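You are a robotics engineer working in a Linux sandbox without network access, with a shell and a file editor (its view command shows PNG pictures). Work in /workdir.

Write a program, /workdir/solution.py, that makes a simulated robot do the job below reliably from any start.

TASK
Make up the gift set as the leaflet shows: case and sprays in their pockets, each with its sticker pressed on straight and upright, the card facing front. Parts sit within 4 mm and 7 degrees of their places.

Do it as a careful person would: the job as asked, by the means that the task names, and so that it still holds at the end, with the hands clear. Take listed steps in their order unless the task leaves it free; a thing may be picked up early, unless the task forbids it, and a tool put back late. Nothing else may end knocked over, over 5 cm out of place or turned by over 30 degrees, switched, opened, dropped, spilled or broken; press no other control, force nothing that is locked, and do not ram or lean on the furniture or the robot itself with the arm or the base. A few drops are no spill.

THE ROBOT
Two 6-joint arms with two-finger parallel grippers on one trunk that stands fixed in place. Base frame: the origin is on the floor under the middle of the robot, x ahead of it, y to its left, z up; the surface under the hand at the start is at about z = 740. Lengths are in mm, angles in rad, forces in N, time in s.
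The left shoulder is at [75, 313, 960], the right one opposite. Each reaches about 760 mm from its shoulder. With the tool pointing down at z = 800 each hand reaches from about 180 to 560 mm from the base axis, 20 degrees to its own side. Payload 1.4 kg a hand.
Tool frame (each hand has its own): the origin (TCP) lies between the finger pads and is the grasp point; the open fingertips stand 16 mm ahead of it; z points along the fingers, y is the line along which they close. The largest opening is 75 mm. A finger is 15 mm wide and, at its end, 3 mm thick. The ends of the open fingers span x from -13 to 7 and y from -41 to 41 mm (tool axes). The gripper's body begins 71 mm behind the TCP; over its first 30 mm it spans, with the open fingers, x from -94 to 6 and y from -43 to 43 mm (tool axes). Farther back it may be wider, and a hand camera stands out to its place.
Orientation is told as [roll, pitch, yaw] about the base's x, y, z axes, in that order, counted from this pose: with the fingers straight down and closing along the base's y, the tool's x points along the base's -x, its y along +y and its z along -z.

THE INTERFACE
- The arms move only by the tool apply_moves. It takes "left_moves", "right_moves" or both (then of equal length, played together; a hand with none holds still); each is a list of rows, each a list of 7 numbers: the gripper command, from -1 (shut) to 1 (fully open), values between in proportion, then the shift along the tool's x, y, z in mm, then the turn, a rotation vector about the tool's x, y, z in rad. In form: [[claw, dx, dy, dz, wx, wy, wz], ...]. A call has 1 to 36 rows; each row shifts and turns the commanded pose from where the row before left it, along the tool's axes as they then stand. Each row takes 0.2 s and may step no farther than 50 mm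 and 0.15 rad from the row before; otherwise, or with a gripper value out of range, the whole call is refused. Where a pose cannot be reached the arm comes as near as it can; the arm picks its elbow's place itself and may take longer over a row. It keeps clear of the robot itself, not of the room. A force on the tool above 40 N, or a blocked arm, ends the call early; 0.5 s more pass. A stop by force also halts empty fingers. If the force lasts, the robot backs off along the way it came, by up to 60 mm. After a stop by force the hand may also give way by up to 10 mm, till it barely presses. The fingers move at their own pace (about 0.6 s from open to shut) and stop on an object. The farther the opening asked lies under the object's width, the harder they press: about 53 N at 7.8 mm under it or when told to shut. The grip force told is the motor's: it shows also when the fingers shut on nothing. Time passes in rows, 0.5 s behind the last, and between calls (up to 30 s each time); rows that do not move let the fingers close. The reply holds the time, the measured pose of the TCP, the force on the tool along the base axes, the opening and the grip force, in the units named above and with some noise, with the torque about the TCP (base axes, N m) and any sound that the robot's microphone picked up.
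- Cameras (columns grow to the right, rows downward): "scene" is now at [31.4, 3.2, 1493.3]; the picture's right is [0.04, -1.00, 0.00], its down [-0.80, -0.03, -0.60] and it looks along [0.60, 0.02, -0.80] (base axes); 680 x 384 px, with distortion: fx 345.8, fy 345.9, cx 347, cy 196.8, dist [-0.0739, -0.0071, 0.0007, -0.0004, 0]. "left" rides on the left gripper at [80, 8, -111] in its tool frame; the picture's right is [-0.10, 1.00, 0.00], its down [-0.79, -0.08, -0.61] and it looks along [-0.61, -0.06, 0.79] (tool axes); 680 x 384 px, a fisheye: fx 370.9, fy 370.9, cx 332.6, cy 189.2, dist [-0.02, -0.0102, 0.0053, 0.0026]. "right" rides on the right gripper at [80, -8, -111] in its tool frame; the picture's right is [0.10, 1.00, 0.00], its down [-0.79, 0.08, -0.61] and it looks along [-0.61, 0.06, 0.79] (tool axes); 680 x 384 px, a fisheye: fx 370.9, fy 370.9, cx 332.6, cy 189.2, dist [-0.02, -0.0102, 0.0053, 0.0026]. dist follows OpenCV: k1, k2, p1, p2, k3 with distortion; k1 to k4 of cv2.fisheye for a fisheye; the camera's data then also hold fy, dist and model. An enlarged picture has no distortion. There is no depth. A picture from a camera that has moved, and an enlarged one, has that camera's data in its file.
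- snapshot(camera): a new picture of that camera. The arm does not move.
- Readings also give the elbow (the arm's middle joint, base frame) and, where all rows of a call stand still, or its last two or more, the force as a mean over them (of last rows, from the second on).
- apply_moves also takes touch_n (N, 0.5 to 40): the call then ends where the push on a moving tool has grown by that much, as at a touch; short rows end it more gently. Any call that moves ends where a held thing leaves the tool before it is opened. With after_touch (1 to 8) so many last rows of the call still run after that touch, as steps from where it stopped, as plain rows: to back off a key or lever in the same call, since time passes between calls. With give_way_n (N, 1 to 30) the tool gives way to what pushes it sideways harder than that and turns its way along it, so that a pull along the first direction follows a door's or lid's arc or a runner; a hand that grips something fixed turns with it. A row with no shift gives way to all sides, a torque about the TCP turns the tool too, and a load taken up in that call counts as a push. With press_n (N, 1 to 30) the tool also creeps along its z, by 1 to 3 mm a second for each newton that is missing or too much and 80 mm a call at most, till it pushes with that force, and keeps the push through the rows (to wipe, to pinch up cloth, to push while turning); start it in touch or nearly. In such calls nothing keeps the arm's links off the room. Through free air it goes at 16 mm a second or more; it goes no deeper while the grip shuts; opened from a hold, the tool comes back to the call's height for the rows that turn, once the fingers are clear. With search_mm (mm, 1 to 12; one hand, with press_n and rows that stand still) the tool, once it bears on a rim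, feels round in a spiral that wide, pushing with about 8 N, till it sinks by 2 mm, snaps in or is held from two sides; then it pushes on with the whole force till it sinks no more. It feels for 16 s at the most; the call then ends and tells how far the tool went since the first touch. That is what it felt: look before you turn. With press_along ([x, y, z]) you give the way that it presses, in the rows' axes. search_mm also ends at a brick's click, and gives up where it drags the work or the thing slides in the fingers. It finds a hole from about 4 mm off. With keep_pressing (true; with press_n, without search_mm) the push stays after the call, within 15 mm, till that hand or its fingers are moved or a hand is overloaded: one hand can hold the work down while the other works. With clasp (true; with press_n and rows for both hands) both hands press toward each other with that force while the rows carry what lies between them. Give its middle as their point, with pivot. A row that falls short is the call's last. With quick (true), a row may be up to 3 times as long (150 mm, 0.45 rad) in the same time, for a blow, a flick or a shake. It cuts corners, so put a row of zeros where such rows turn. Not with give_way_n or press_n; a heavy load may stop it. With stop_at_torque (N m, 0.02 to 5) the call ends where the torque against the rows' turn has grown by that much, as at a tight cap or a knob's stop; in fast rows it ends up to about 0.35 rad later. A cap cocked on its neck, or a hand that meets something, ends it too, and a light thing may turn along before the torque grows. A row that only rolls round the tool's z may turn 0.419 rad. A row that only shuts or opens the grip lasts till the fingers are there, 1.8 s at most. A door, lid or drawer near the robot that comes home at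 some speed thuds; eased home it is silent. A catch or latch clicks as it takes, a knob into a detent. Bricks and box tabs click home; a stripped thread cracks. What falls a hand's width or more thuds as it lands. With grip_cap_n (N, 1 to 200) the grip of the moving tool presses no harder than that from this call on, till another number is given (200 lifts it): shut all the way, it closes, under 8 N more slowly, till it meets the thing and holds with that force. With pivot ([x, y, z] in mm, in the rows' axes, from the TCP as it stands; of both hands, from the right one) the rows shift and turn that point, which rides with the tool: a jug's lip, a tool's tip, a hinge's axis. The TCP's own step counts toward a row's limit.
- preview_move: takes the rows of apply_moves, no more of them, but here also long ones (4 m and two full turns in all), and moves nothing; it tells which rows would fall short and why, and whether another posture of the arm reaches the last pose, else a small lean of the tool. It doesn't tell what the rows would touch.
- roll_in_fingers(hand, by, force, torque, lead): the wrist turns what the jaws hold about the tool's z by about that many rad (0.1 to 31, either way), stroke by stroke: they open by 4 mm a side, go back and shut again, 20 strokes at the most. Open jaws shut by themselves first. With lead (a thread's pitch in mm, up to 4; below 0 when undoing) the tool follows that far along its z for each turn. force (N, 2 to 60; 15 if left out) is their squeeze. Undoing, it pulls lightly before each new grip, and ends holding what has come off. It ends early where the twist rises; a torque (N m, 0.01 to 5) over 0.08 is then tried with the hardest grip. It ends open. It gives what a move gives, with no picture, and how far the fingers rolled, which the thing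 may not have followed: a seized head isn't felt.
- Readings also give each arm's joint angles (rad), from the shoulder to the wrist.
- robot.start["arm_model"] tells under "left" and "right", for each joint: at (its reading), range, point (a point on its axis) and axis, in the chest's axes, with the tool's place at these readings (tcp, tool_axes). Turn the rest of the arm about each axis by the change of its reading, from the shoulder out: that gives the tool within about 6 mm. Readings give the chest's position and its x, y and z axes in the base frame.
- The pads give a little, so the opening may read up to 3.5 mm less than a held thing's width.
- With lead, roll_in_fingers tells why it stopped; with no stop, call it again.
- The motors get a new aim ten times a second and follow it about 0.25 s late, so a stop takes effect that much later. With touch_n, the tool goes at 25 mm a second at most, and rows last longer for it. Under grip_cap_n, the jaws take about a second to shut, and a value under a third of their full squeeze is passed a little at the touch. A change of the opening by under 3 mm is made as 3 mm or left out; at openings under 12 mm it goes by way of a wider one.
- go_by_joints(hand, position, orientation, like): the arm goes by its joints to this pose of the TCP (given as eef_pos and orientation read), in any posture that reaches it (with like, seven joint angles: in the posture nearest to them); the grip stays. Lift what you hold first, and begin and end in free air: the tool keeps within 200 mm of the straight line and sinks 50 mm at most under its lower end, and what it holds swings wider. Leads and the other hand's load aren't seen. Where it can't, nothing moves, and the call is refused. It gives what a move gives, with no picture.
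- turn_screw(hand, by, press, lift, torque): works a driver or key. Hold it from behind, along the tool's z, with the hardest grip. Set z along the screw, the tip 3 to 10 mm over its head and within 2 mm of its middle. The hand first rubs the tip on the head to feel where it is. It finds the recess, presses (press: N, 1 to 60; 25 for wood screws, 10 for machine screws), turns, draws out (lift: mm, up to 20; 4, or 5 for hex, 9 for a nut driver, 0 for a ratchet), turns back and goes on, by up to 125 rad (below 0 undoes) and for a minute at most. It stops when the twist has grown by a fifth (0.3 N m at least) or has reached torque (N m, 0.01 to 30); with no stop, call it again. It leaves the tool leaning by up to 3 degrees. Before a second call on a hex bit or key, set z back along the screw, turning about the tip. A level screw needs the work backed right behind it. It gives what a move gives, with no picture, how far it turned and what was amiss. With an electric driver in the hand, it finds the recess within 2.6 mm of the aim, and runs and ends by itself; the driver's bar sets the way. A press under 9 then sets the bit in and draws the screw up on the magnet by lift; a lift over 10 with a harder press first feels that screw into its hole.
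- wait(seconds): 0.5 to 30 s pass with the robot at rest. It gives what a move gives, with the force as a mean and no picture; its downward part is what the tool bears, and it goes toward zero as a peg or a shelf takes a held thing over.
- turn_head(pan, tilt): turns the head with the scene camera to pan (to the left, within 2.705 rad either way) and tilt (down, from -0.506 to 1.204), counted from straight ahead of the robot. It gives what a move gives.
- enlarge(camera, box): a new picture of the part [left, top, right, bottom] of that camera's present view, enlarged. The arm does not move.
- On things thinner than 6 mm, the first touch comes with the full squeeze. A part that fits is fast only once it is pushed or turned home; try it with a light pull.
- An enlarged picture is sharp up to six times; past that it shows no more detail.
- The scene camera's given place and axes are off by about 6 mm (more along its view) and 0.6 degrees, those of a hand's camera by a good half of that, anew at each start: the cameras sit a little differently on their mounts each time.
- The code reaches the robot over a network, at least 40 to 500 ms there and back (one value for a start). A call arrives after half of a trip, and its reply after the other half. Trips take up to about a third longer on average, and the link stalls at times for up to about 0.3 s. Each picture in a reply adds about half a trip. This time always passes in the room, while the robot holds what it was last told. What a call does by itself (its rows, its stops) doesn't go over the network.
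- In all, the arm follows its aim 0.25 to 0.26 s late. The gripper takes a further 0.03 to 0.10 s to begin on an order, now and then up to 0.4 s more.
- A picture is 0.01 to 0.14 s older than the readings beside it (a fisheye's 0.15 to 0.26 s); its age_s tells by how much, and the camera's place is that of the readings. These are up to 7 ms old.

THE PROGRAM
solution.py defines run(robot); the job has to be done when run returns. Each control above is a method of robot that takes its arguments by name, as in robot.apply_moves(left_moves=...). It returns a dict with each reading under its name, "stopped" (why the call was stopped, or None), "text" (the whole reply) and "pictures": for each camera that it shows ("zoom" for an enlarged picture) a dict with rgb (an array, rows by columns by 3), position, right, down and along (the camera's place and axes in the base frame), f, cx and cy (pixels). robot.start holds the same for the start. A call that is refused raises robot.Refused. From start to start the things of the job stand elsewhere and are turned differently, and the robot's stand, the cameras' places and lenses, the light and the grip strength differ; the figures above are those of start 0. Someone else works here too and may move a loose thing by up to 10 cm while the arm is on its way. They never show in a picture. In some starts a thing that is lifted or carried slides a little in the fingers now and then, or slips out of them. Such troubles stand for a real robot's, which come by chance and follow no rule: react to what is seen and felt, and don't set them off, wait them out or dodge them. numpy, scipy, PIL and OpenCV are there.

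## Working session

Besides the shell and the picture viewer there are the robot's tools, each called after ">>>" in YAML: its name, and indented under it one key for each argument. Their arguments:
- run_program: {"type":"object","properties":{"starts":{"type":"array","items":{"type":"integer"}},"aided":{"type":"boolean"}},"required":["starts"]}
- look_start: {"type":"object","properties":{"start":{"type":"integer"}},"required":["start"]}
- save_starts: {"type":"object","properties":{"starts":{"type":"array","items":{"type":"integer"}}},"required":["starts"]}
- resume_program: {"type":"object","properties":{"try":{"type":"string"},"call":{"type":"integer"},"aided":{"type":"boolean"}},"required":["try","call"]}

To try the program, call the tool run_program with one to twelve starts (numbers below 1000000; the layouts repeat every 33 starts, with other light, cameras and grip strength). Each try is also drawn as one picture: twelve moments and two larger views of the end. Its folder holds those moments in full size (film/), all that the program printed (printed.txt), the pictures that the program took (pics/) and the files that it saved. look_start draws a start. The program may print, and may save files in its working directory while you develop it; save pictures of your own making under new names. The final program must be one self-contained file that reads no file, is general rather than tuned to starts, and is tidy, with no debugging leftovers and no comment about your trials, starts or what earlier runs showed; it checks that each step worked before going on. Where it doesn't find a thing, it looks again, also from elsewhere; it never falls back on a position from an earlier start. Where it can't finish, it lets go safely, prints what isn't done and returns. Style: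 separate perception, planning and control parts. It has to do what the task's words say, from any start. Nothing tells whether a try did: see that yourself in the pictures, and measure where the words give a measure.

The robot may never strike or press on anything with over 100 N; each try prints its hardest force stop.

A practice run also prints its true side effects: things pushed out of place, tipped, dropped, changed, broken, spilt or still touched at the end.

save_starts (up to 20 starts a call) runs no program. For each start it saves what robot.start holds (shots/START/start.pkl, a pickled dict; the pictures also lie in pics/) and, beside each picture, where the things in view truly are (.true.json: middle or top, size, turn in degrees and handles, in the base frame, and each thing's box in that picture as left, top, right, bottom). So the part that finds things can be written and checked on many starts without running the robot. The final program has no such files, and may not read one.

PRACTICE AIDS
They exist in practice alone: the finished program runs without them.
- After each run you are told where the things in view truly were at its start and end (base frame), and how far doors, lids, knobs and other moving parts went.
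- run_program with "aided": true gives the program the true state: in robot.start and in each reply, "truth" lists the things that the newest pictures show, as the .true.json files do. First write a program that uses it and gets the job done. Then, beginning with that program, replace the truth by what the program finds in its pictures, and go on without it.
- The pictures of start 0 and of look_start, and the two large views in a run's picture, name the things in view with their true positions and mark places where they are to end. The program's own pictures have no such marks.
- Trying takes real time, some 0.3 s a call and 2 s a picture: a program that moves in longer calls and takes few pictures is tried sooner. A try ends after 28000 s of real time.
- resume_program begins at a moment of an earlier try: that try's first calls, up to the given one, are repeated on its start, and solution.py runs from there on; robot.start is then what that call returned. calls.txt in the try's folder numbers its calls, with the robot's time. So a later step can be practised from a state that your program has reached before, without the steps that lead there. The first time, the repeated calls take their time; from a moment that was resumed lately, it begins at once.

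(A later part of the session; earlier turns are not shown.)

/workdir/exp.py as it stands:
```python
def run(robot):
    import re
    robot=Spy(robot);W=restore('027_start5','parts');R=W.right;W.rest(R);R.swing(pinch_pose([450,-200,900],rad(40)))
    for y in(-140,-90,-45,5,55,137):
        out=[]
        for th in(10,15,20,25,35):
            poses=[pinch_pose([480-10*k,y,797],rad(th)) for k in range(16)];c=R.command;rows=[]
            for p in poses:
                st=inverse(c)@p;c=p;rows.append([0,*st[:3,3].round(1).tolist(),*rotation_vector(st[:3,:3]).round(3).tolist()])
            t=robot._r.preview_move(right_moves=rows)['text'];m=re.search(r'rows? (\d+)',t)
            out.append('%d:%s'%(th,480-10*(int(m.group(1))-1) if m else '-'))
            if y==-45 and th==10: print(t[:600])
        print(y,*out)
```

```bash
cd /workdir && ls && wc -l src/*.py dev.py exp.py explib.py && cat src/00_head.py src/10_geometry.py src/20_models.py
```

```text
__pycache__
build.sh
cal.pkl
calposes.py
data.py
dev.py
devlib.py
ed.py
exp.py
explib.py
fit0.py
fr.py
gen_cal.py
home0.py
kin.py
lg.sh
mont.py
off.py
pics
plot.py
refit.py
runs
sends.py
shots
showf.py
showz.py
solution.py
src
start0
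t1.py
t10.py
t11.py
t12.py
t13.py
t14.py
t15.py
t16.py
t17.py
t2.py
t20.py
t21.py
t22.py
t23.py
t3.py
t4.py
t5.py
t6.py
t7.py
t8.py
t9.py
viz.py
   10 src/00_head.py
   95 src/10_geometry.py
   50 src/20_models.py
  183 src/30_fit.py
  125 src/35_things.py
  128 src/40_cameras.py
  213 src/45_scene.py
  272 src/50_arm.py
  183 src/60_plan.py
   60 src/62_plan_sticker.py
  267 src/70_job.py
  149 src/75_sticker.py
   88 dev.py
   13 exp.py
   26 explib.py
 1862 total
"""Makes up the gift set: case and sprays into their pockets, stickers on, card into its slot."""

from collections import namedtuple
from functools import lru_cache, partial
from itertools import combinations

import cv2
import numpy as np
from scipy.spatial.transform import Rotation

# ---------------------------------------------------------------------------
# Geometry: poses are 4 x 4 matrices, twists are (shift in mm, turn in rad)
# ---------------------------------------------------------------------------

X, Y, Z = np.eye(3)
TOOL_DOWN = np.diag([-1.0, 1.0, -1.0])
norm = np.linalg.norm
rad = np.radians


def unit(vector):
    vector = np.asarray(vector, float)
    return vector / norm(vector)


def rotation(vector):
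    return cv2.Rodrigues(np.asarray(vector, float))[0]


def rotation_vector(matrix):
    return Rotation.from_matrix(matrix).as_rotvec()


def make_pose(position=(0, 0, 0), axes=np.eye(3)):
    pose = np.eye(4)
    pose[:3, :3], pose[:3, 3] = axes, position
    return pose


def flat_pose(position, yaw):
    return make_pose(position, rotation(Z * yaw))


def axes_from(z, y):
    """Axes with the given z and a y as near as possible to the given one."""
    z = unit(z)
    y = unit(y - z * np.dot(y, z))
    return np.column_stack([np.cross(y, z), y, z])


def inverse(pose):
    return make_pose(-pose[:3, :3].T @ pose[:3, 3], pose[:3, :3].T)


def transform(pose, points):
    return np.asarray(points, float) @ pose[:3, :3].T + pose[:3, 3]


def shifted(pose, shift):
    return make_pose(pose[:3, 3] + shift, pose[:3, :3])


def displaced(pose, twist):
    """The pose shifted, and turned about its own origin, in base axes."""
    return make_pose(pose[:3, 3] + twist[:3], rotation(twist[3:]) @ pose[:3, :3])


def difference(pose, reference):
    """The twist that takes the reference to the pose."""
    turn = rotation_vector(pose[:3, :3] @ reference[:3, :3].T)
    return np.concatenate([pose[:3, 3] - reference[:3, 3], turn])


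def turn_about(axis, centre, point):
    """The twist at a point that a turn about an axis through a centre makes."""
    return np.concatenate([np.cross(axis, point - centre), axis])


def yaw_of(pose):
    return np.arctan2(pose[1, 0], pose[0, 0])


def wrapped(angle):
    return (angle + np.pi) % (2 * np.pi) - np.pi


def ramp(value, low, high):
    return np.clip((value - low) / (high - low), 0.0, 1.0)


def rounded_rectangle(length, width, radius=0.0):
    """Outline points (x along the length, y along the width)."""
    arc = np.linspace(0, np.pi / 2, 6) if radius else np.array([np.pi / 4])
    points = []
    for quarter, signs in enumerate([(1, 1), (-1, 1), (-1, -1), (1, -1)]):
        angles = arc + quarter * np.pi / 2
        corner = np.array(signs) * [length / 2 - radius, width / 2 - radius]
        points.append(corner + radius * np.column_stack([np.cos(angles), np.sin(angles)]))
    return np.vstack(points)


def at_height(outline, z):
    return np.column_stack([outline, np.full(len(outline), float(z))])


# ---------------------------------------------------------------------------
# What is known beforehand: the shapes of the gripper and of the things (mm)
# ---------------------------------------------------------------------------

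FULL_OPENING = 75.0
TIP = 16.0
# Cross sections of a finger in the tool frame: z, x from, x to, thickness.
FINGER = [(16.0, -4.7, 5.0, 1.4), (11.8, -10.3, 7.8, 1.6), (-14.8, -29.1, 7.9, 6.3),
          (-50.3, -63.8, 8.6, 20.5), (-72.0, -94.0, 8.6, 23.0)]

TABLE_Z = 740.0
MAT_Z = 748.0
BOX_Z = 772.0
LINER_Z = 814.3

# The frame of the box: origin in the middle of its top, x to the back, y to the left.
BOX_SIZE = (158.0, 236.0)
POCKET_X = -12.0
SLOT_X = 63.0
SLOT_DEPTH = 18.0
MAT_MIDDLE, MAT_SIZE = (45.0, 0.0), (290.0, 780.0)

# The frame of the card: origin in the middle of its lower edge, x through it, z up.
CARD_WIDTH, CARD_HEIGHT = 160.0, 122.0
BAR_FLOOR_Z, BAR_TOP_Z = 750.0, 766.0


def finger_sections(gap, side):
    return [np.array([[x, side * (gap / 2 + y), z] for x in (back, front) for y in (0, thickness)])
            for z, back, front, thickness in FINGER]


def gripper_bodies(gap):
    """The gripper as convex bodies in the tool frame."""
    bodies = [cuboid((-94, -41, -90), (9, 41, -66))]
    for side in (-1, 1):
        sections = finger_sections(gap, side)
        bodies += [np.vstack(sections[:3]), np.vstack(sections[2:])]
    return bodies




def cuboid(low, high):
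    return np.array([[x, y, z] for x in (low[0], high[0]) for y in (low[1], high[1]) for z in (low[2], high[2])], float)


def hand_bodies(gap):
    """The gripper with the wrist behind it and the camera on its stick."""
    return gripper_bodies(gap) + [cuboid((-65, -38, -215), (30, 38, -90)), cuboid((30, -18, -135), (102, 18, -98))]
```

```bash
cd /workdir && cat src/50_arm.py src/70_job.py
```

```text
# ---------------------------------------------------------------------------
# Control: kinematics, what the readings miss, and moving an arm
# ---------------------------------------------------------------------------

class Trouble(Exception):
    """A step did not work."""


class Chain:
    """The kinematics of one arm."""

    USED = [0, 1, 3, 4, 5, 6]
    POSTURES = [[0.0, 0.7, 1.7, 0.7, 1.57, 0.0], [0.4, 1.0, 1.5, 0.0, 1.57, 1.5], [0.4, 1.0, 1.5, 0.0, 1.57, -1.5]]
    LEAST_ELBOW = 0.35

    def __init__(self, model, chest):
        self.home = np.array(model["at"])[self.USED]
        self.low, self.high = np.array(model["range"])[self.USED].T
        self.low[2] = max(self.low[2], self.LEAST_ELBOW)
        self.points = np.array(model["point"])[self.USED] + chest
        self.axes = np.array([unit(axis) for axis in np.array(model["axis"])[self.USED]])
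        axes = Rotation.from_matrix(np.array(model["tool_axes"]).T).as_matrix()
        self.tool = make_pose(np.array(model["tcp"]) + chest, axes)

    def frames(self, joints):
        """The tool's pose, and a point and the direction of each joint's axis."""
        turned, shift = np.eye(3), np.zeros(3)
        points, axes = np.empty((6, 3)), np.empty((6, 3))
        for i, angle in enumerate(joints - self.home):
            points[i], axes[i] = turned @ self.points[i] + shift, turned @ self.axes[i]
            turned = turned @ rotation(self.axes[i] * angle)
            shift = points[i] - turned @ self.points[i]
        return make_pose(shift, turned) @ self.tool, points, axes

    def pose(self, joints):
        return self.frames(joints)[0]

    def jacobian(self, joints, point=None):
        pose, points, axes = self.frames(joints)
        return np.vstack([np.cross(axes, (pose[:3, 3] if point is None else point) - points).T, axes.T])

    def follow(self, pose, joints, rounds=40):
        """The joint angles for a pose, found from nearby ones, and the miss in mm."""
        weights = np.array([1, 1, 1, 200, 200, 200.0])
        for _ in range(rounds):
            now, points, axes = self.frames(joints)
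            turn = cv2.Rodrigues(pose[:3, :3] @ now[:3, :3].T)[0].ravel()
            miss = np.concatenate([pose[:3, 3] - now[:3, 3], turn]) * weights
            if norm(miss) < 0.03:
                break
            jacobian = np.vstack([np.cross(axes, now[:3, 3] - points).T, axes.T]) * weights[:, None]
            step = np.linalg.solve(jacobian.T @ jacobian + 25 * np.eye(6), jacobian.T @ miss)
            joints = np.clip(joints + step * min(1, 0.4 / np.abs(step).max()), self.low, self.high)
        return joints, norm(miss)

    def solve(self, pose):
        """The joint angles for a pose, or None if it is out of reach."""
        for posture in self.POSTURES:
            joints, miss = self.follow(pose, np.array(posture), 25)
            if miss < 0.5:
                return joints
        return None

    def leeway(self, joints):
        return min((joints - self.low).min(), (self.high - joints).min())

    def loads(self, joints):
        """The torque of the arm's own weight on each joint, less its usual value (N m)."""
        pose, points, axes = self.frames(joints)
        places = np.vstack([points[2:], transform(pose, [-35, 0, -85])])
        masses = np.array([1.3, 0.65, 0.4, 0.4, 0.7])
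        torques = [axes[i] @ np.cross(masses[max(i - 1, 0):] @ (places[max(i - 1, 0):] - points[i]), -Z)
                   for i in range(6)]
        return np.array(torques) * 0.00981 - [0, 9.0, 5.8, 0.8, 0, 0]


class Calibration:
    """A Kalman filter for how the true arm differs from its readings: by an offset, a play
    and a sag in each joint, a rest that changes as the joint moves, and a shift of the whole."""

    OFFSET, PLAY, SAG, REST, SHIFT = slice(0, 6), slice(6, 12), slice(12, 18), slice(18, 24), slice(24, 27)
    USUAL_PLAY = np.array([5.0, 1.0, 1.0, 2.5, 2.7, 5.0]) * 1e-3
    REST_SPREAD = np.array([2.5, 2.0, 2.5, 4.0, 4.0, 4.0]) * 1e-3

    def __init__(self, chain):
        self.chain = chain
        self.state = np.zeros(27)
        self.state[self.PLAY] = self.USUAL_PLAY
        self.state[self.SAG] = np.array([0, 0.7, 0.7, 7, 7, 0]) * 1e-3
        spread = np.concatenate([np.array([15, 15, 15, 32, 32, 32, 2, 0.7, 0.7, 1.5, 1, 3, 0.1, 0.7, 1.5, 4, 8, 0.1]) * 1e-3,
                                 self.REST_SPREAD, [9.0, 7.0, 1.0]])
        self.covariance = np.diag(spread ** 2)
        self.flank = np.zeros(6)

    def moved(self, change):
        self.flank = np.clip(self.flank + change / np.maximum(self.state[self.PLAY], 1e-3), -1, 1)
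        kept = np.ones(27)
        kept[self.REST] = np.exp(-np.maximum(np.abs(change) - 0.001, 0) / 0.4)
        self.state *= kept
        self.covariance *= np.outer(kept, kept)
        self.covariance[self.REST, self.REST] += np.diag((1 - kept[self.REST] ** 2) * self.REST_SPREAD ** 2)

    def effects(self, joints, flank):
        """The matrix that turns the state into joint errors."""
        return np.hstack([np.eye(6), -np.diag(flank), np.diag(self.chain.loads(joints)), np.eye(6), np.zeros((6, 3))])

    def true_joints(self, joints):
        return joints + self.effects(joints, self.flank) @ self.state

    def pose(self, joints):
        return shifted(self.chain.pose(self.true_joints(joints)), self.state[self.SHIFT])

    def reach(self, pose):
        """The readings at which the tool has about this pose, or None if it is out of reach."""
        goal = self.chain.solve(shifted(pose, -self.state[self.SHIFT]))
        return None if goal is None else goal - self.effects(goal, np.zeros(6)) @ self.state

    def joints_for(self, pose, joints):
        """The readings at which the tool truly has the pose, coming from the given ones."""
        now = self.true_joints(joints)
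        pose = shifted(pose, -self.state[self.SHIFT])
        goal, miss = self.chain.follow(pose, now)
        if miss > 3:
            goal = self.chain.solve(pose)
        if goal is None:
            raise Trouble("a pose is out of reach")
        flank = np.where(np.abs(goal - now) > 0.0015, np.sign(goal - now), self.flank)
        return goal - self.effects(goal, flank) @ self.state

    def sensitivity(self, joints, point):
        """How the state moves the hand, as a twist about the point."""
        point = point - self.state[self.SHIFT]
        matrix = self.chain.jacobian(self.true_joints(joints), point) @ self.effects(joints, self.flank)
        matrix[:3, self.SHIFT] = np.eye(3)
        return matrix

    def doubt(self, joints, point):
        """The covariance of the hand's pose, as a twist about the point."""
        matrix = self.sensitivity(joints, point)
        return matrix @ self.covariance @ matrix.T + np.diag([0.2] * 3 + [0.002] * 3) ** 2

    def correct(self, joints, point, twist, covariance):
        """Takes in a fit that began from `doubt` and found the hand off by this twist."""
        doubt = self.doubt(joints, point)
        gain = self.covariance @ self.sensitivity(joints, point).T @ np.linalg.inv(doubt)
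        self.state += gain @ twist
        self.covariance -= gain @ (doubt - covariance) @ gain.T


class Arm:
    """Moves one arm to true poses, allowing for the friction in its joints."""

    FRICTION = np.array([6.0, 15.5, 10.0, 9.0, 9.0, 8.0]) * 1e-3
    DROOP = np.array([0.0, -1.5, -1.5, 0.0, 0.0, 0.0]) * 1e-3

    def __init__(self, robot, side):
        self.robot, self.side = robot, side
        self.sign = 1 if side == "left" else -1
        self.chain = Chain(robot.start["arm_model"][side], np.array(robot.start["chest position"]))
        self.calibration = Calibration(self.chain)
        self.joints = None
        self.note(robot.start)
        self.command, self.adrift = self.read_pose, True
        self.claw = 1.0

    @property
    def pose(self):
        return self.calibration.pose(self.joints)

    def note(self, reply):
        """Takes the readings out of a reply."""
        axes = Rotation.from_euler("xyz", reply[self.side + "_orientation"]).as_matrix() @ TOOL_DOWN
        angles = np.array(reply[self.side + "_joint angles"])[Chain.USED]
        self.note_pose(make_pose(reply[self.side + "_eef_pos"], axes), angles)
        self.gap = reply[self.side + "_finger_gap"]
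        self.force = np.array(reply[self.side + "_ft_force"])

    def note_pose(self, pose, near=None):
        joints = self.chain.follow(pose, self.joints if near is None else near, 4)[0]
        if self.joints is not None:
            self.calibration.moved(joints - self.joints)
        self.read_pose, self.joints = pose, joints

    def go_by_joints(self, joints):
        """Goes to these joint angles by the robot's own means, after which its command is known exactly."""
        pose = self.chain.pose(joints)
        position = pose[:3, 3].round(1)
        angles = Rotation.from_matrix(pose[:3, :3] @ TOOL_DOWN).as_euler("xyz").round(3)
        try:
            self.note(self.robot.go_by_joints(hand=self.side, position=position.tolist(), orientation=angles.tolist(),
                                              like=np.insert(joints, 2, 0).round(3).tolist()))
        except self.robot.Refused:
            return
        self.command = make_pose(position, Rotation.from_euler("xyz", angles).as_matrix() @ TOOL_DOWN)
        self.adrift = False

    def rows_to(self, pose):
        """Rows that take the command to a pose, rounded as the robot rounds them."""
        begin, rows = self.command, []
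        twist = difference(pose, begin)
        count = 1 + int(max(norm(twist[:3]) / 45, norm(twist[3:]) / 0.14))
        for done in range(1, count + 1):
            step = inverse(self.command) @ displaced(begin, twist * done / count)
            shift, turn = step[:3, 3].round(1), rotation_vector(step[:3, :3]).round(3)
            rows.append([self.claw, *shift.tolist(), *turn.tolist()])
            self.command = self.command @ make_pose(shift, rotation(turn))
        return rows

    def send(self, commands, **options):
        """Plays commanded poses, one a row."""
        rows = [row for pose in commands for row in self.rows_to(pose)]
        for first in range(0, len(rows), 36):
            reply = self.robot.apply_moves(**{self.side + "_moves": rows[first:first + 36]}, **options)
            self.note(reply)
            if reply["stopped"] or "out of reach" in reply["text"]:
                self.command, self.adrift = self.read_pose, True
                raise Trouble(f"the {self.side} arm was stopped: {reply['stopped'] or 'it cannot go there'}")

    def play(self, path, extra=0.0):
        """Follows joint angles, each joint's aim leading it by what its friction takes."""
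        way, commands = np.zeros(6), []
        for before, joints in zip([self.joints, *path], path):
            way = np.clip(way + (joints - before) / 0.002, -1, 1)
            aim = joints + way * self.FRICTION + self.DROOP + extra
            commands.append(self.chain.pose(np.clip(aim, self.chain.low, self.chain.high)))
        self.send(commands)

    def paces(self, start, goal, speed):
        """The shares of the way to a goal, row by row, with a gentle start and end; speed in mm a row."""
        twist = difference(self.chain.pose(goal), self.chain.pose(start))
        length = max(norm(twist[:3]), 120 * norm(twist[3:]), 100 * np.abs(goal - start).max())
        count = 1 + int(1.2 * length / speed)
        shares = np.arange(1, count + 1) / count
        return 0.5 * shares + 0.25 * (1 - np.cos(np.pi * shares))

    def swing(self, pose, speed=25.0):
        """Goes to a pose by the joints, through free air."""
        if self.adrift:
            self.go_by_joints(self.joints)
        goal = self.calibration.joints_for(pose, self.joints)
        self.play([self.joints + (goal - self.joints) * share for share in self.paces(self.joints, goal, speed)])

    def move(self, pose, speed=12.0, extra=0.0, by_way_of=()):
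        """Goes to a pose in straight lines. Returns by how much each joint fell short."""
        path = [self.joints]
        for stop in [*by_way_of, pose]:
            start, begin = path[-1], self.chain.pose(path[-1])
            goal = self.calibration.joints_for(stop, start)
            twist = difference(self.chain.pose(goal), begin)
            path += [self.chain.follow(displaced(begin, twist * share), start + (goal - start) * share, 6)[0]
                     for share in self.paces(start, goal, speed)]
        self.play(path[1:], extra)
        return goal - self.joints

    def miss(self, pose, tolerance, degrees=1.0):
        """The distance from a pose as a share of the tolerance (mm along x, y, z, and an angle)."""
        twist = difference(pose, self.pose)
        return max(norm(twist[:3] / tolerance), norm(twist[3:]) / rad(degrees), abs(twist[5]) / rad(0.6 * degrees))

    def settle(self, pose, tolerance=(1.0, 1.0, 1.5), tries=8):
        """Corrects the pose till it is within the tolerance. Returns whether it is."""
        extra = np.zeros(6)
        for _ in range(tries):
            if self.miss(pose, tolerance) <= 1:
                break
            extra = np.clip(extra + 0.3 * self.move(pose, 5.0, extra), -0.015, 0.015)
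        return self.miss(pose, tolerance) <= 1

    def grip(self, opening, force=200.0):
        """Sets the fingers' opening in mm, and the most they may press."""
        self.claw = float(np.clip(2 * opening / FULL_OPENING - 1, -1, 1))
        self.send([self.command] * 3, grip_cap_n=force)
# ---------------------------------------------------------------------------
# Control: the two hands at work
# ---------------------------------------------------------------------------

def attempt(action, recovery, tries):
    """Does something, and after a trouble recovers and does it again."""
    for left in reversed(range(tries)):
        try:
            return action()
        except Trouble:
            if not left:
                raise
            recovery()


class Workplace:
    """The arms, the cameras and the scene, with the moves that all steps use."""

    def __init__(self, robot):
        self.left, self.right = Arm(robot, "left"), Arm(robot, "right")
        self.cameras = {arm: HandCamera(robot, arm) for arm in (self.left, self.right)}
        self.head = HeadCamera(robot)
        self.scene = Scene(self.head)

    def prepare(self):
        """Clears the view, finds the things and calibrates both hands on the box."""
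        for arm, camera in self.cameras.items():
            arm.go_by_joints(arm.chain.solve(rest_pose(arm)))
            arm.grip(FULL_OPENING)
            if not camera.find_mount():
                arm.swing(shifted(rest_pose(arm), [60, -60 * arm.sign, -30]))
                camera.find_mount()
        self.find_box()
        for part in PARTS:
            self.scene.search_part(part, self.head)
        for sticker in STICKERS:
            self.scene.search_sticker(sticker, self.head)
        self.scene.search_card(self.head)
        for arm in self.cameras:
            self.calibrate(arm)
            self.rest(arm)

    def find_box(self):
        for pan, tilt in [(0.0, 0.95), (0.3, 0.85), (-0.3, 0.85), (0.0, 1.1)]:
            self.head.turn(pan, tilt)
            if self.scene.find_box():
                return
        raise Trouble("the gift box was not found")

    def calibrate(self, arm):
        sightings = 0
        for x, y, z, yaw, pitch in [(-100, 55, 128, -20, 5), (-60, 35, 98, 0, 25), (-90, 0, 130, 25, 15), (-80, 60, 140, -50, 20)]:
            self.travel(arm, self.scene.box @ hand_pose([x, y * arm.sign, z], yaw * arm.sign, pitch))
            sightings += self.sight_box(arm)
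            if sightings == 3:
                break
        if not sightings:
            raise Trouble(f"the {arm.side} hand's camera does not see the gift box")

    def sight_box(self, arm):
        return self.scene.sight_box(self.cameras[arm], self.look(self.cameras[arm], self.scene.box_outline(), 10))

    def watch_from_side(self):
        """Places the right hand so that its camera sees what the left one does over the box."""
        if self.right.miss(watching_pose(self.scene), (15, 15, 15)) > 5:
            self.travel(self.right, watching_pose(self.scene))
            self.right.grip(FULL_OPENING)
            self.sight_box(self.right)
            self.sight_box(self.right)

    def look(self, camera, points, margin=15.0):
        """A picture in which the hands and the parts that are in the way are marked."""
        view = camera.look(points, margin)
        self.scene.hide_nearer(view, np.mean(points, 0))
        for arm in self.cameras:
            if self.cameras[arm] is not camera:
                for body in hand_bodies(arm.gap):
                    view.hide(transform(arm.pose, body))
        return view

    def side_view(self, points, margin=15.0):
        return self.look(self.cameras[self.right], points, margin)

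    def survey(self):
        """Clears the head's view and sets its camera right by the box."""
        for arm in self.cameras:
            self.rest(arm)
        if not self.scene.align_head():
            self.find_box()

    def other(self, arm):
        return self.right if arm is self.left else self.left

    def travel(self, arm, goal, but=None, load=np.empty((0, 3)), speed=25.0):
        """Swings an arm to a pose on a clear way."""
        obstacles = Obstacles(self.scene, but).with_hand(self.other(arm).pose, self.other(arm).gap)
        for pose in plan_route(arm, goal, obstacles, load):
            arm.swing(pose, speed)

    def rest(self, arm):
        if norm(arm.pose[:3, 3] - rest_pose(arm)[:3, 3]) > 30:
            self.travel(arm, rest_pose(arm))

    def back_off(self, arm, distance=45.0):
        """Draws a hand back along its fingers."""
        arm.move(arm.pose @ make_pose([0, 0, -distance]))

    def draw_back(self):
        """Draws both hands away from the work."""
        for arm in (self.right, self.left):
            if norm(arm.pose[:3, 3] - rest_pose(arm)[:3, 3]) > 30:
                self.back_off(arm, 30)

    def search(self, search, what, viewpoints):
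        """Runs a search with the head's camera, and then with a hand's from several places."""
        for arm in self.cameras:
            self.rest(arm)
        if search(self.head):
            return
        for x, y in viewpoints:
            arm = self.left if y >= 0 else self.right
            middle = transform(self.scene.box, [x, y, 0])
            self.rest(self.other(arm))
            self.travel(arm, hand_pose([min(middle[0] - 40, 450), middle[1], 930], 0, 15))
            if search(self.cameras[arm], middle + cuboid((-130, -130, 0), (130, 130, 0))):
                return
        raise Trouble(f"the {what} was not found")


class PartStep:
    """Puts a part into its pocket with the left hand."""

    def __init__(self, workplace, part):
        self.workplace, self.part = workplace, part
        self.scene, self.arm = workplace.scene, workplace.left
        self.camera = workplace.cameras[self.arm]
        self.held = self.origin = None

    @property
    def place(self):
        return self.scene.places[self.part.name]

    def do(self):
        trouble = Trouble(f"the {self.part.name} does not go into its pocket")
        for _ in range(8):
            if self.part.name not in self.scene.places:
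                self.workplace.search(partial(self.scene.search_part, self.part), self.part.name,
                                      [(0, 280), (0, 0), (0, 420), (-150, 200)])
            if self.scene.is_seated(self.part):
                return
            try:
                self.workplace.watch_from_side()
                transfer = self.approach()
                self.pick(transfer)
                self.put(transfer.goal)
                self.check(transfer)
            except Trouble as error:
                trouble = error
                self.recover()
        if not self.scene.is_seated(self.part):
            raise trouble

    def refit(self):
        """Looks at the lying part again. Returns whether it is where it was thought to be."""
        before = self.place
        views = [self.camera.look(self.scene.outline(self.part), 12)]
        if self.scene.over_box(before):
            views.append(self.workplace.side_view(self.scene.outline(self.part)))
        if not self.scene.accept(self.part, self.scene.fit_part(self.part, views, before)):
            area = before[:3, 3] + cuboid((-150, -150, 0), (150, 150, 0))
            if not self.scene.search_part(self.part, self.camera, area):
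                raise Trouble(f"the {self.part.name} is no longer where it was")
        twist = difference(self.place, before)
        return norm(twist[:3]) < 12 and norm(twist[3:]) < rad(8)

    def approach(self):
        """Brings the open fingers around the part, following it if it is moved. Returns the plan."""
        for _ in range(4):
            transfer = plan_transfer(self.arm, self.scene, self.part)
            self.workplace.travel(self.arm, self.place @ transfer.grasp @ HOVER)
            self.arm.grip(transfer.opening)
            if not self.refit():
                continue
            self.arm.move(self.place @ transfer.grasp @ CLOSE_BY)
            if self.refit():
                self.arm.move(self.place @ transfer.grasp, 8.0)
                if self.arm.settle(self.place @ transfer.grasp, (2.5, 2.0, 1.5), 4) or \
                        self.arm.miss(self.place @ transfer.grasp, (4.0, 3.0, 3.0)) < 1.5:
                    return transfer
            self.workplace.back_off(self.arm)
        raise Trouble(f"the fingers do not get around the {self.part.name}")

    def is_gripped(self):
        return abs(self.arm.gap - self.part.size[1] + 1) < 4

    def pick(self, transfer):
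        self.arm.grip(0)
        if not self.is_gripped():
            raise Trouble(f"the fingers missed the {self.part.name}")
        self.origin = self.arm.pose
        self.held = inverse(transfer.grasp)
        self.held[[0, 2], 3] = (inverse(self.arm.pose) @ self.place)[[0, 2], 3]
        del self.scene.places[self.part.name]
        self.arm.move(shifted(self.arm.pose, [0, 0, 40]), 8.0)
        self.look_at_load()

    def look_at_load(self, with_box=False):
        """Finds how the part sits in the fingers now, and, over the box, how the hand stands."""
        outline = self.scene.outline(self.part, self.arm.pose @ self.held)
        views = [self.camera.look(outline, 45 if with_box else 15)]
        if with_box:
            self.scene.sight_box(self.camera, views[0], outline)
            views.append(self.workplace.side_view(outline))
        for shift, turn in [(3.0, 4.0), (10.0, 15.0)]:
            freedom = freedom_of((shift, 0.7, shift), (0.7, turn, 0.7), self.arm.pose[:3, :3])
            fit = fit_outline(views, self.part.pieces, self.arm.pose @ self.held, freedom)
            if trusted(fit, 0.5) and self.is_gripped():
                self.held = inverse(self.arm.pose) @ fit.pose
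                return
        raise Trouble(f"the {self.part.name} is not seen in the fingers")

    def tool_for(self, goal, height):
        return shifted(goal, [0, 0, height]) @ inverse(self.held)

    def put(self, goal):
        """Sets the part down, and lets go once it is all the way down."""
        in_box = self.scene.ground(goal[:3, 3]) == BOX_Z
        rim = self.part.depth if in_box else 0.0
        load = transform(self.held, part_points(self.part))
        self.workplace.travel(self.arm, self.tool_for(goal, rim + 28), self.part, load, 18.0)
        for _ in range(4):
            self.look_at_load(in_box)
            self.arm.move(self.tool_for(goal, rim + 8), 8.0)
            self.look_at_load(in_box)
            if in_box:
                self.arm.move(self.tool_for(goal, rim + 4), 5.0)
                self.arm.settle(self.tool_for(goal, rim + 4), (1.0, 1.0, 3.0))
            self.arm.move(self.tool_for(goal, -4), 4.0)
            if self.arm.pose[2, 3] - self.tool_for(goal, 0)[2, 3] < 3.5:
                self.scene.places[self.part.name] = goal
                self.let_go()
                return
            self.arm.move(self.tool_for(goal, rim + 20), 8.0)
        raise Trouble(f"the {self.part.name} does not go down")

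    def let_go(self):
        self.arm.grip(self.part.size[1] + 12)
        self.held = None
        self.workplace.back_off(self.arm, 30)

    def check(self, transfer):
        """Looks at the part where it was put."""
        self.arm.move(transfer.goal @ transfer.grasp @ HOVER)
        self.arm.grip(FULL_OPENING)
        if self.scene.is_seated(self.part):
            self.workplace.sight_box(self.arm)
        self.refit()

    def recover(self):
        """Takes a part that is still held back to where it came from, and frees the hand."""
        if self.held is not None and self.is_gripped():
            load = transform(self.held, part_points(self.part))
            self.arm.move(shifted(self.arm.pose, [0, 0, 20]))
            self.workplace.travel(self.arm, shifted(self.origin, [0, 0, 40]), self.part, load, 18.0)
            self.arm.move(self.origin, 5.0)
        self.let_go()
        self.scene.places.pop(self.part.name, None)
```

```bash
cd /workdir && cat src/62_plan_sticker.py src/75_sticker.py
```

```text
# ---------------------------------------------------------------------------
# Planning: how to peel a sticker, lay it and press it on
# ---------------------------------------------------------------------------

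PINCH_PITCH, LAYING_PITCH = rad(25), rad(10)
BITE = 11.0


def tip_pose(position, axes):
    """The tool's pose with its fingertips at a position."""
    return make_pose(position, axes) @ make_pose([0, 0, -TIP])


def pinch_pose(position, pitch=PINCH_PITCH):
    """The tool reaching forward and a little down, with one finger above the other."""
    return tip_pose(position, axes_from(rotation(Y * pitch) @ X, -Z))


def peeling_path(sticker):
    """Tool poses in the sticker's frame that lift it off its liner, from the pinch on."""
    start, free = X * (BITE - sticker.size[0] / 2), sticker.size[0] - BITE
    return [pinch_pose(start + free * np.array([ahead, 0, up]))
            for ahead, up in [(0, 0), (0.03, 0.12), (0.09, 0.3), (0.2, 0.52), (0.37, 0.8), (0.54, 1.15), (0.54, 1.6)]]


def offered_pose(sticker, height):
    """A sticker's pose in the frame of its place when it is held nearly flat, with its far end at a height."""
    end = X * sticker.size[0] / 2
    return make_pose(end + Z * height, rotation(Y * LAYING_PITCH)) @ make_pose(-end)


def pinning_spots(sticker):
    """Where to pin a sticker down while its near end is still held."""
    return np.outer([0.38, 0.1], X * sticker.size[0])


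def pressing_spots(sticker):
    """Points all over a sticker, from its far end to its near end."""
    length, width = sticker.size
    lanes = [-3.5, 3.5] if width < 30 else [-14, 0, 14]
    places = np.linspace(length / 2 - 3, 3 - length / 2, int(length * len(lanes) / 7))
    return np.array([[x, lanes[i % len(lanes)], 0] for i, x in enumerate(places)])


def plan_press(arm, points, obstacles):
    """The most upright way for the shut fingers to press on some points.
    Returns its lean and the tool's pose when they touch the origin."""
    tips = np.vstack([finger_sections(0, side)[0] for side in (-1, 1)])
    body = hand_points(0)[hand_points(0)[:, 2] < -10]
    for lean in (0, 10, 20, 27, 34, 41):
        for yaw, roll in [(90, 0), (75, 0), (75, 20), (90, 25), (50, 20), (25, 0)]:
            axes = hand_pose(np.zeros(3), -yaw * arm.sign, lean)[:3, :3] @ rotation(Z * rad(roll) * arm.sign)
            corners = tips @ axes.T
            tool = make_pose(-corners[corners[:, 2] < corners[:, 2].min() + 0.5].mean(0), axes)
            poses = [shifted(tool, point) for point in points]
            if strain(arm, poses + [shifted(poses[0], Z * 25)]) < 0.8 and obstacles.clearance(body, poses) > 8:
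                return lean, tool
    return np.inf, None


class StickerStep:
    """Peels a sticker and lays it on its part with the right hand, pins it with the left, and presses it on."""

    def __init__(self, workplace, sticker):
        self.workplace, self.sticker, self.scene = workplace, sticker, workplace.scene
        self.arm, self.helper = workplace.right, workplace.left
        self.length = sticker.size[0]
        self.held = self.goal = self.pin = None

    def do(self):
        attempt(self.fetch, self.recover, 3)
        attempt(self.line_up, self.lift, 3)
        self.release()
        attempt(self.press, self.workplace.draw_back, 2)
        self.check()

    def fetch(self):
        self.workplace.survey()
        self.workplace.search(partial(self.scene.search_sticker, self.sticker), self.sticker.name, [(30, -260), (30, -360)])
        self.plan()
        self.peel()
        self.bring()

    def plan(self):
        part = self.sticker.part
        if not self.scene.confirm_seated(part):
            raise Trouble(f"the {part.name} is not in its pocket")
        self.goal = self.scene.sticker_place(self.sticker)
        self.held = inverse(pinch_pose(X * (BITE - self.length / 2), 0.0))
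        obstacles = Obstacles(self.scene, part).with_hand(self.hovering(3), 10)
        self.pin = plan_press(self.helper, self.pinning_spots(), obstacles)[1]
        if self.pin is None:
            raise Trouble(f"the left hand does not reach the {part.name}")

    def hovering(self, height):
        return self.goal @ offered_pose(self.sticker, height) @ inverse(self.held)

    def pinning_spots(self):
        return transform(self.goal, pinning_spots(self.sticker))

    def peel(self):
        """Pinches the end that stands out over the peel block, and lifts the sticker off."""
        place, camera = self.scene.places[self.sticker.name], self.workplace.cameras[self.arm]
        path = [place @ pose for pose in peeling_path(self.sticker)]
        self.workplace.travel(self.arm, shifted(path[0], [-45, 0, 25]))
        self.arm.grip(20)
        for pose in (shifted(path[0], [-22, 0, 2]), shifted(path[0], [-8, 0, 0]), path[0]):
            view = camera.look(transform(place, self.sticker.pieces[0].corners), 15)
            if not camera.fit_landmark(view, self.sticker.pieces, place):
                raise Trouble(f"the {self.sticker.name} is no longer where it was")
            self.arm.move(pose, 7.0)
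        self.arm.settle(path[0], (1.5, 1.5, 1.5), 4)
        self.arm.grip(0)
        tip = transform(inverse(place) @ self.arm.pose, Z * TIP)
        self.held = inverse(pinch_pose([*tip[:2], 0], 0.0))
        self.arm.move(path[-1], 4.0, by_way_of=path[1:-1])

    def bring(self):
        """Holds the sticker above its place, with the left hand's camera on it."""
        self.workplace.travel(self.arm, self.hovering(30), load=transform(self.held, self.sticker.pieces[0].corners), speed=20.0)
        self.workplace.sight_box(self.arm)
        self.workplace.travel(self.helper, shifted(self.pin, self.pinning_spots()[1]) @ make_pose([-8, 0, -80]))
        self.helper.grip(0)
        self.workplace.sight_box(self.helper)
        self.look_at_load()

    def recover(self):
        self.workplace.draw_back()

    def views(self, pose):
        corners = transform(pose, self.sticker.pieces[0].corners)
        return [self.workplace.look(camera, corners) for camera in (self.workplace.head, self.workplace.cameras[self.helper])]

    def look_at_load(self):
        """Finds how the sticker stands in the fingers."""
        pose = self.arm.pose @ self.held
        views, tip = self.views(pose), transform(self.arm.pose, Z * TIP)
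        for spread in (1.0, 3.0):
            freedom = [*freedom_of((2 * spread, 2 * spread, 1), (1, 0, 3 * spread), pose[:3, :3]),
                       turn_about(pose[:3, 1] * rad(3 * spread), tip, pose[:3, 3])]
            fit = fit_outline(views, self.sticker.pieces, pose, freedom, 1.0)
            if trusted(fit, 0.5):
                self.held = inverse(self.arm.pose) @ fit.pose
                return
        raise Trouble(f"the {self.sticker.name} is not seen in the fingers")

    def line_up(self):
        """Holds the sticker over its place, as low as it can be without touching."""
        self.arm.move(self.hovering(10), 6.0)
        self.look_at_load()
        for tolerance in (1.0, 1.2, 1.5, 2.0, 2.5):
            self.arm.settle(self.hovering(3), (0.8, 0.8, 1.2), 5)
            self.look_at_load()
            off = difference(self.arm.pose @ self.held, self.goal @ offered_pose(self.sticker, 3))
            if norm(off[:3] / [1, 1, 2]) < tolerance and abs(off[5]) < rad(1.5 * tolerance):
                return
        raise Trouble(f"the {self.sticker.name} does not come over its place")

    def lift(self):
        self.arm.move(shifted(self.arm.pose, Z * 15), 3.0)

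    def dab(self, arm, tool, point):
        """Presses on a point, and stays there. Returns whether the fingers met it."""
        height = max(arm.pose[2, 3], tool[2, 3] + point[2] + 7)
        way = [make_pose([*pose[:2, 3], height], tool[:3, :3]) for pose in (arm.pose, shifted(tool, point))]
        arm.move(shifted(tool, point - Z * 15), 7.0, by_way_of=way)
        return arm.miss(shifted(tool, point), (7.0, 7.0, 4.0), 3.0) < 1

    def release(self):
        """Pins the sticker down and draws the right fingers off it."""
        spots = self.pinning_spots()
        self.helper.move(shifted(self.pin, spots[0] + Z * 8), 10.0)
        self.helper.settle(shifted(self.pin, spots[0] + Z * 8), (3.0, 3.0, 4.0), 3)
        for spot in spots:
            self.dab(self.helper, self.pin, spot)
        self.arm.grip(6)
        back = -self.goal[:3, 0]
        self.arm.move(shifted(self.arm.pose, back * 30 + Z * 2), 3.0)
        clear = shifted(self.arm.pose, back * 25 + Z * 20)
        self.arm.move(self.scene.box @ pinch_pose([-80, -230, 100], rad(45)), 20.0, by_way_of=[clear])
        self.helper.move(shifted(self.helper.pose, Z * 25), 7.0)

    def press(self):
        """Presses the sticker on all over, with the hand that can do it more upright."""
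        spots = transform(self.goal, pressing_spots(self.sticker))
        plans = {arm: plan_press(arm, spots[[0, 1, -2, -1]], Obstacles(self.scene, self.sticker.part))
                 for arm in (self.helper, self.arm)}
        arm = min(plans, key=lambda arm: plans[arm][0])
        tool = plans[arm][1]
        self.workplace.rest(self.workplace.other(arm))
        self.workplace.travel(arm, shifted(tool, spots[0] + Z * 45))
        self.workplace.sight_box(arm)
        arm.grip(0)
        arm.move(shifted(tool, spots[0] + Z * 8))
        missed = sum(not (self.dab(arm, tool, spot) or self.dab(arm, tool, spot)) for spot in spots)
        arm.move(shifted(arm.pose, Z * 30), 8.0)
        if missed > 1:
            raise Trouble(f"the {self.sticker.name} is not pressed on all over")

    def check(self):
        self.workplace.survey()
        off = None
        if self.scene.confirm_seated(self.sticker.part):
            view = self.workplace.head.look(transform(self.goal, self.sticker.pieces[0].corners), 20)
            off = self.scene.fit_laid_sticker(self.sticker, [view])
        if off is None or norm(off[:2]) > 4 or abs(off[5]) > rad(7):
            raise Trouble(f"the {self.sticker.name} is not straight on the {self.sticker.part.name}")
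```

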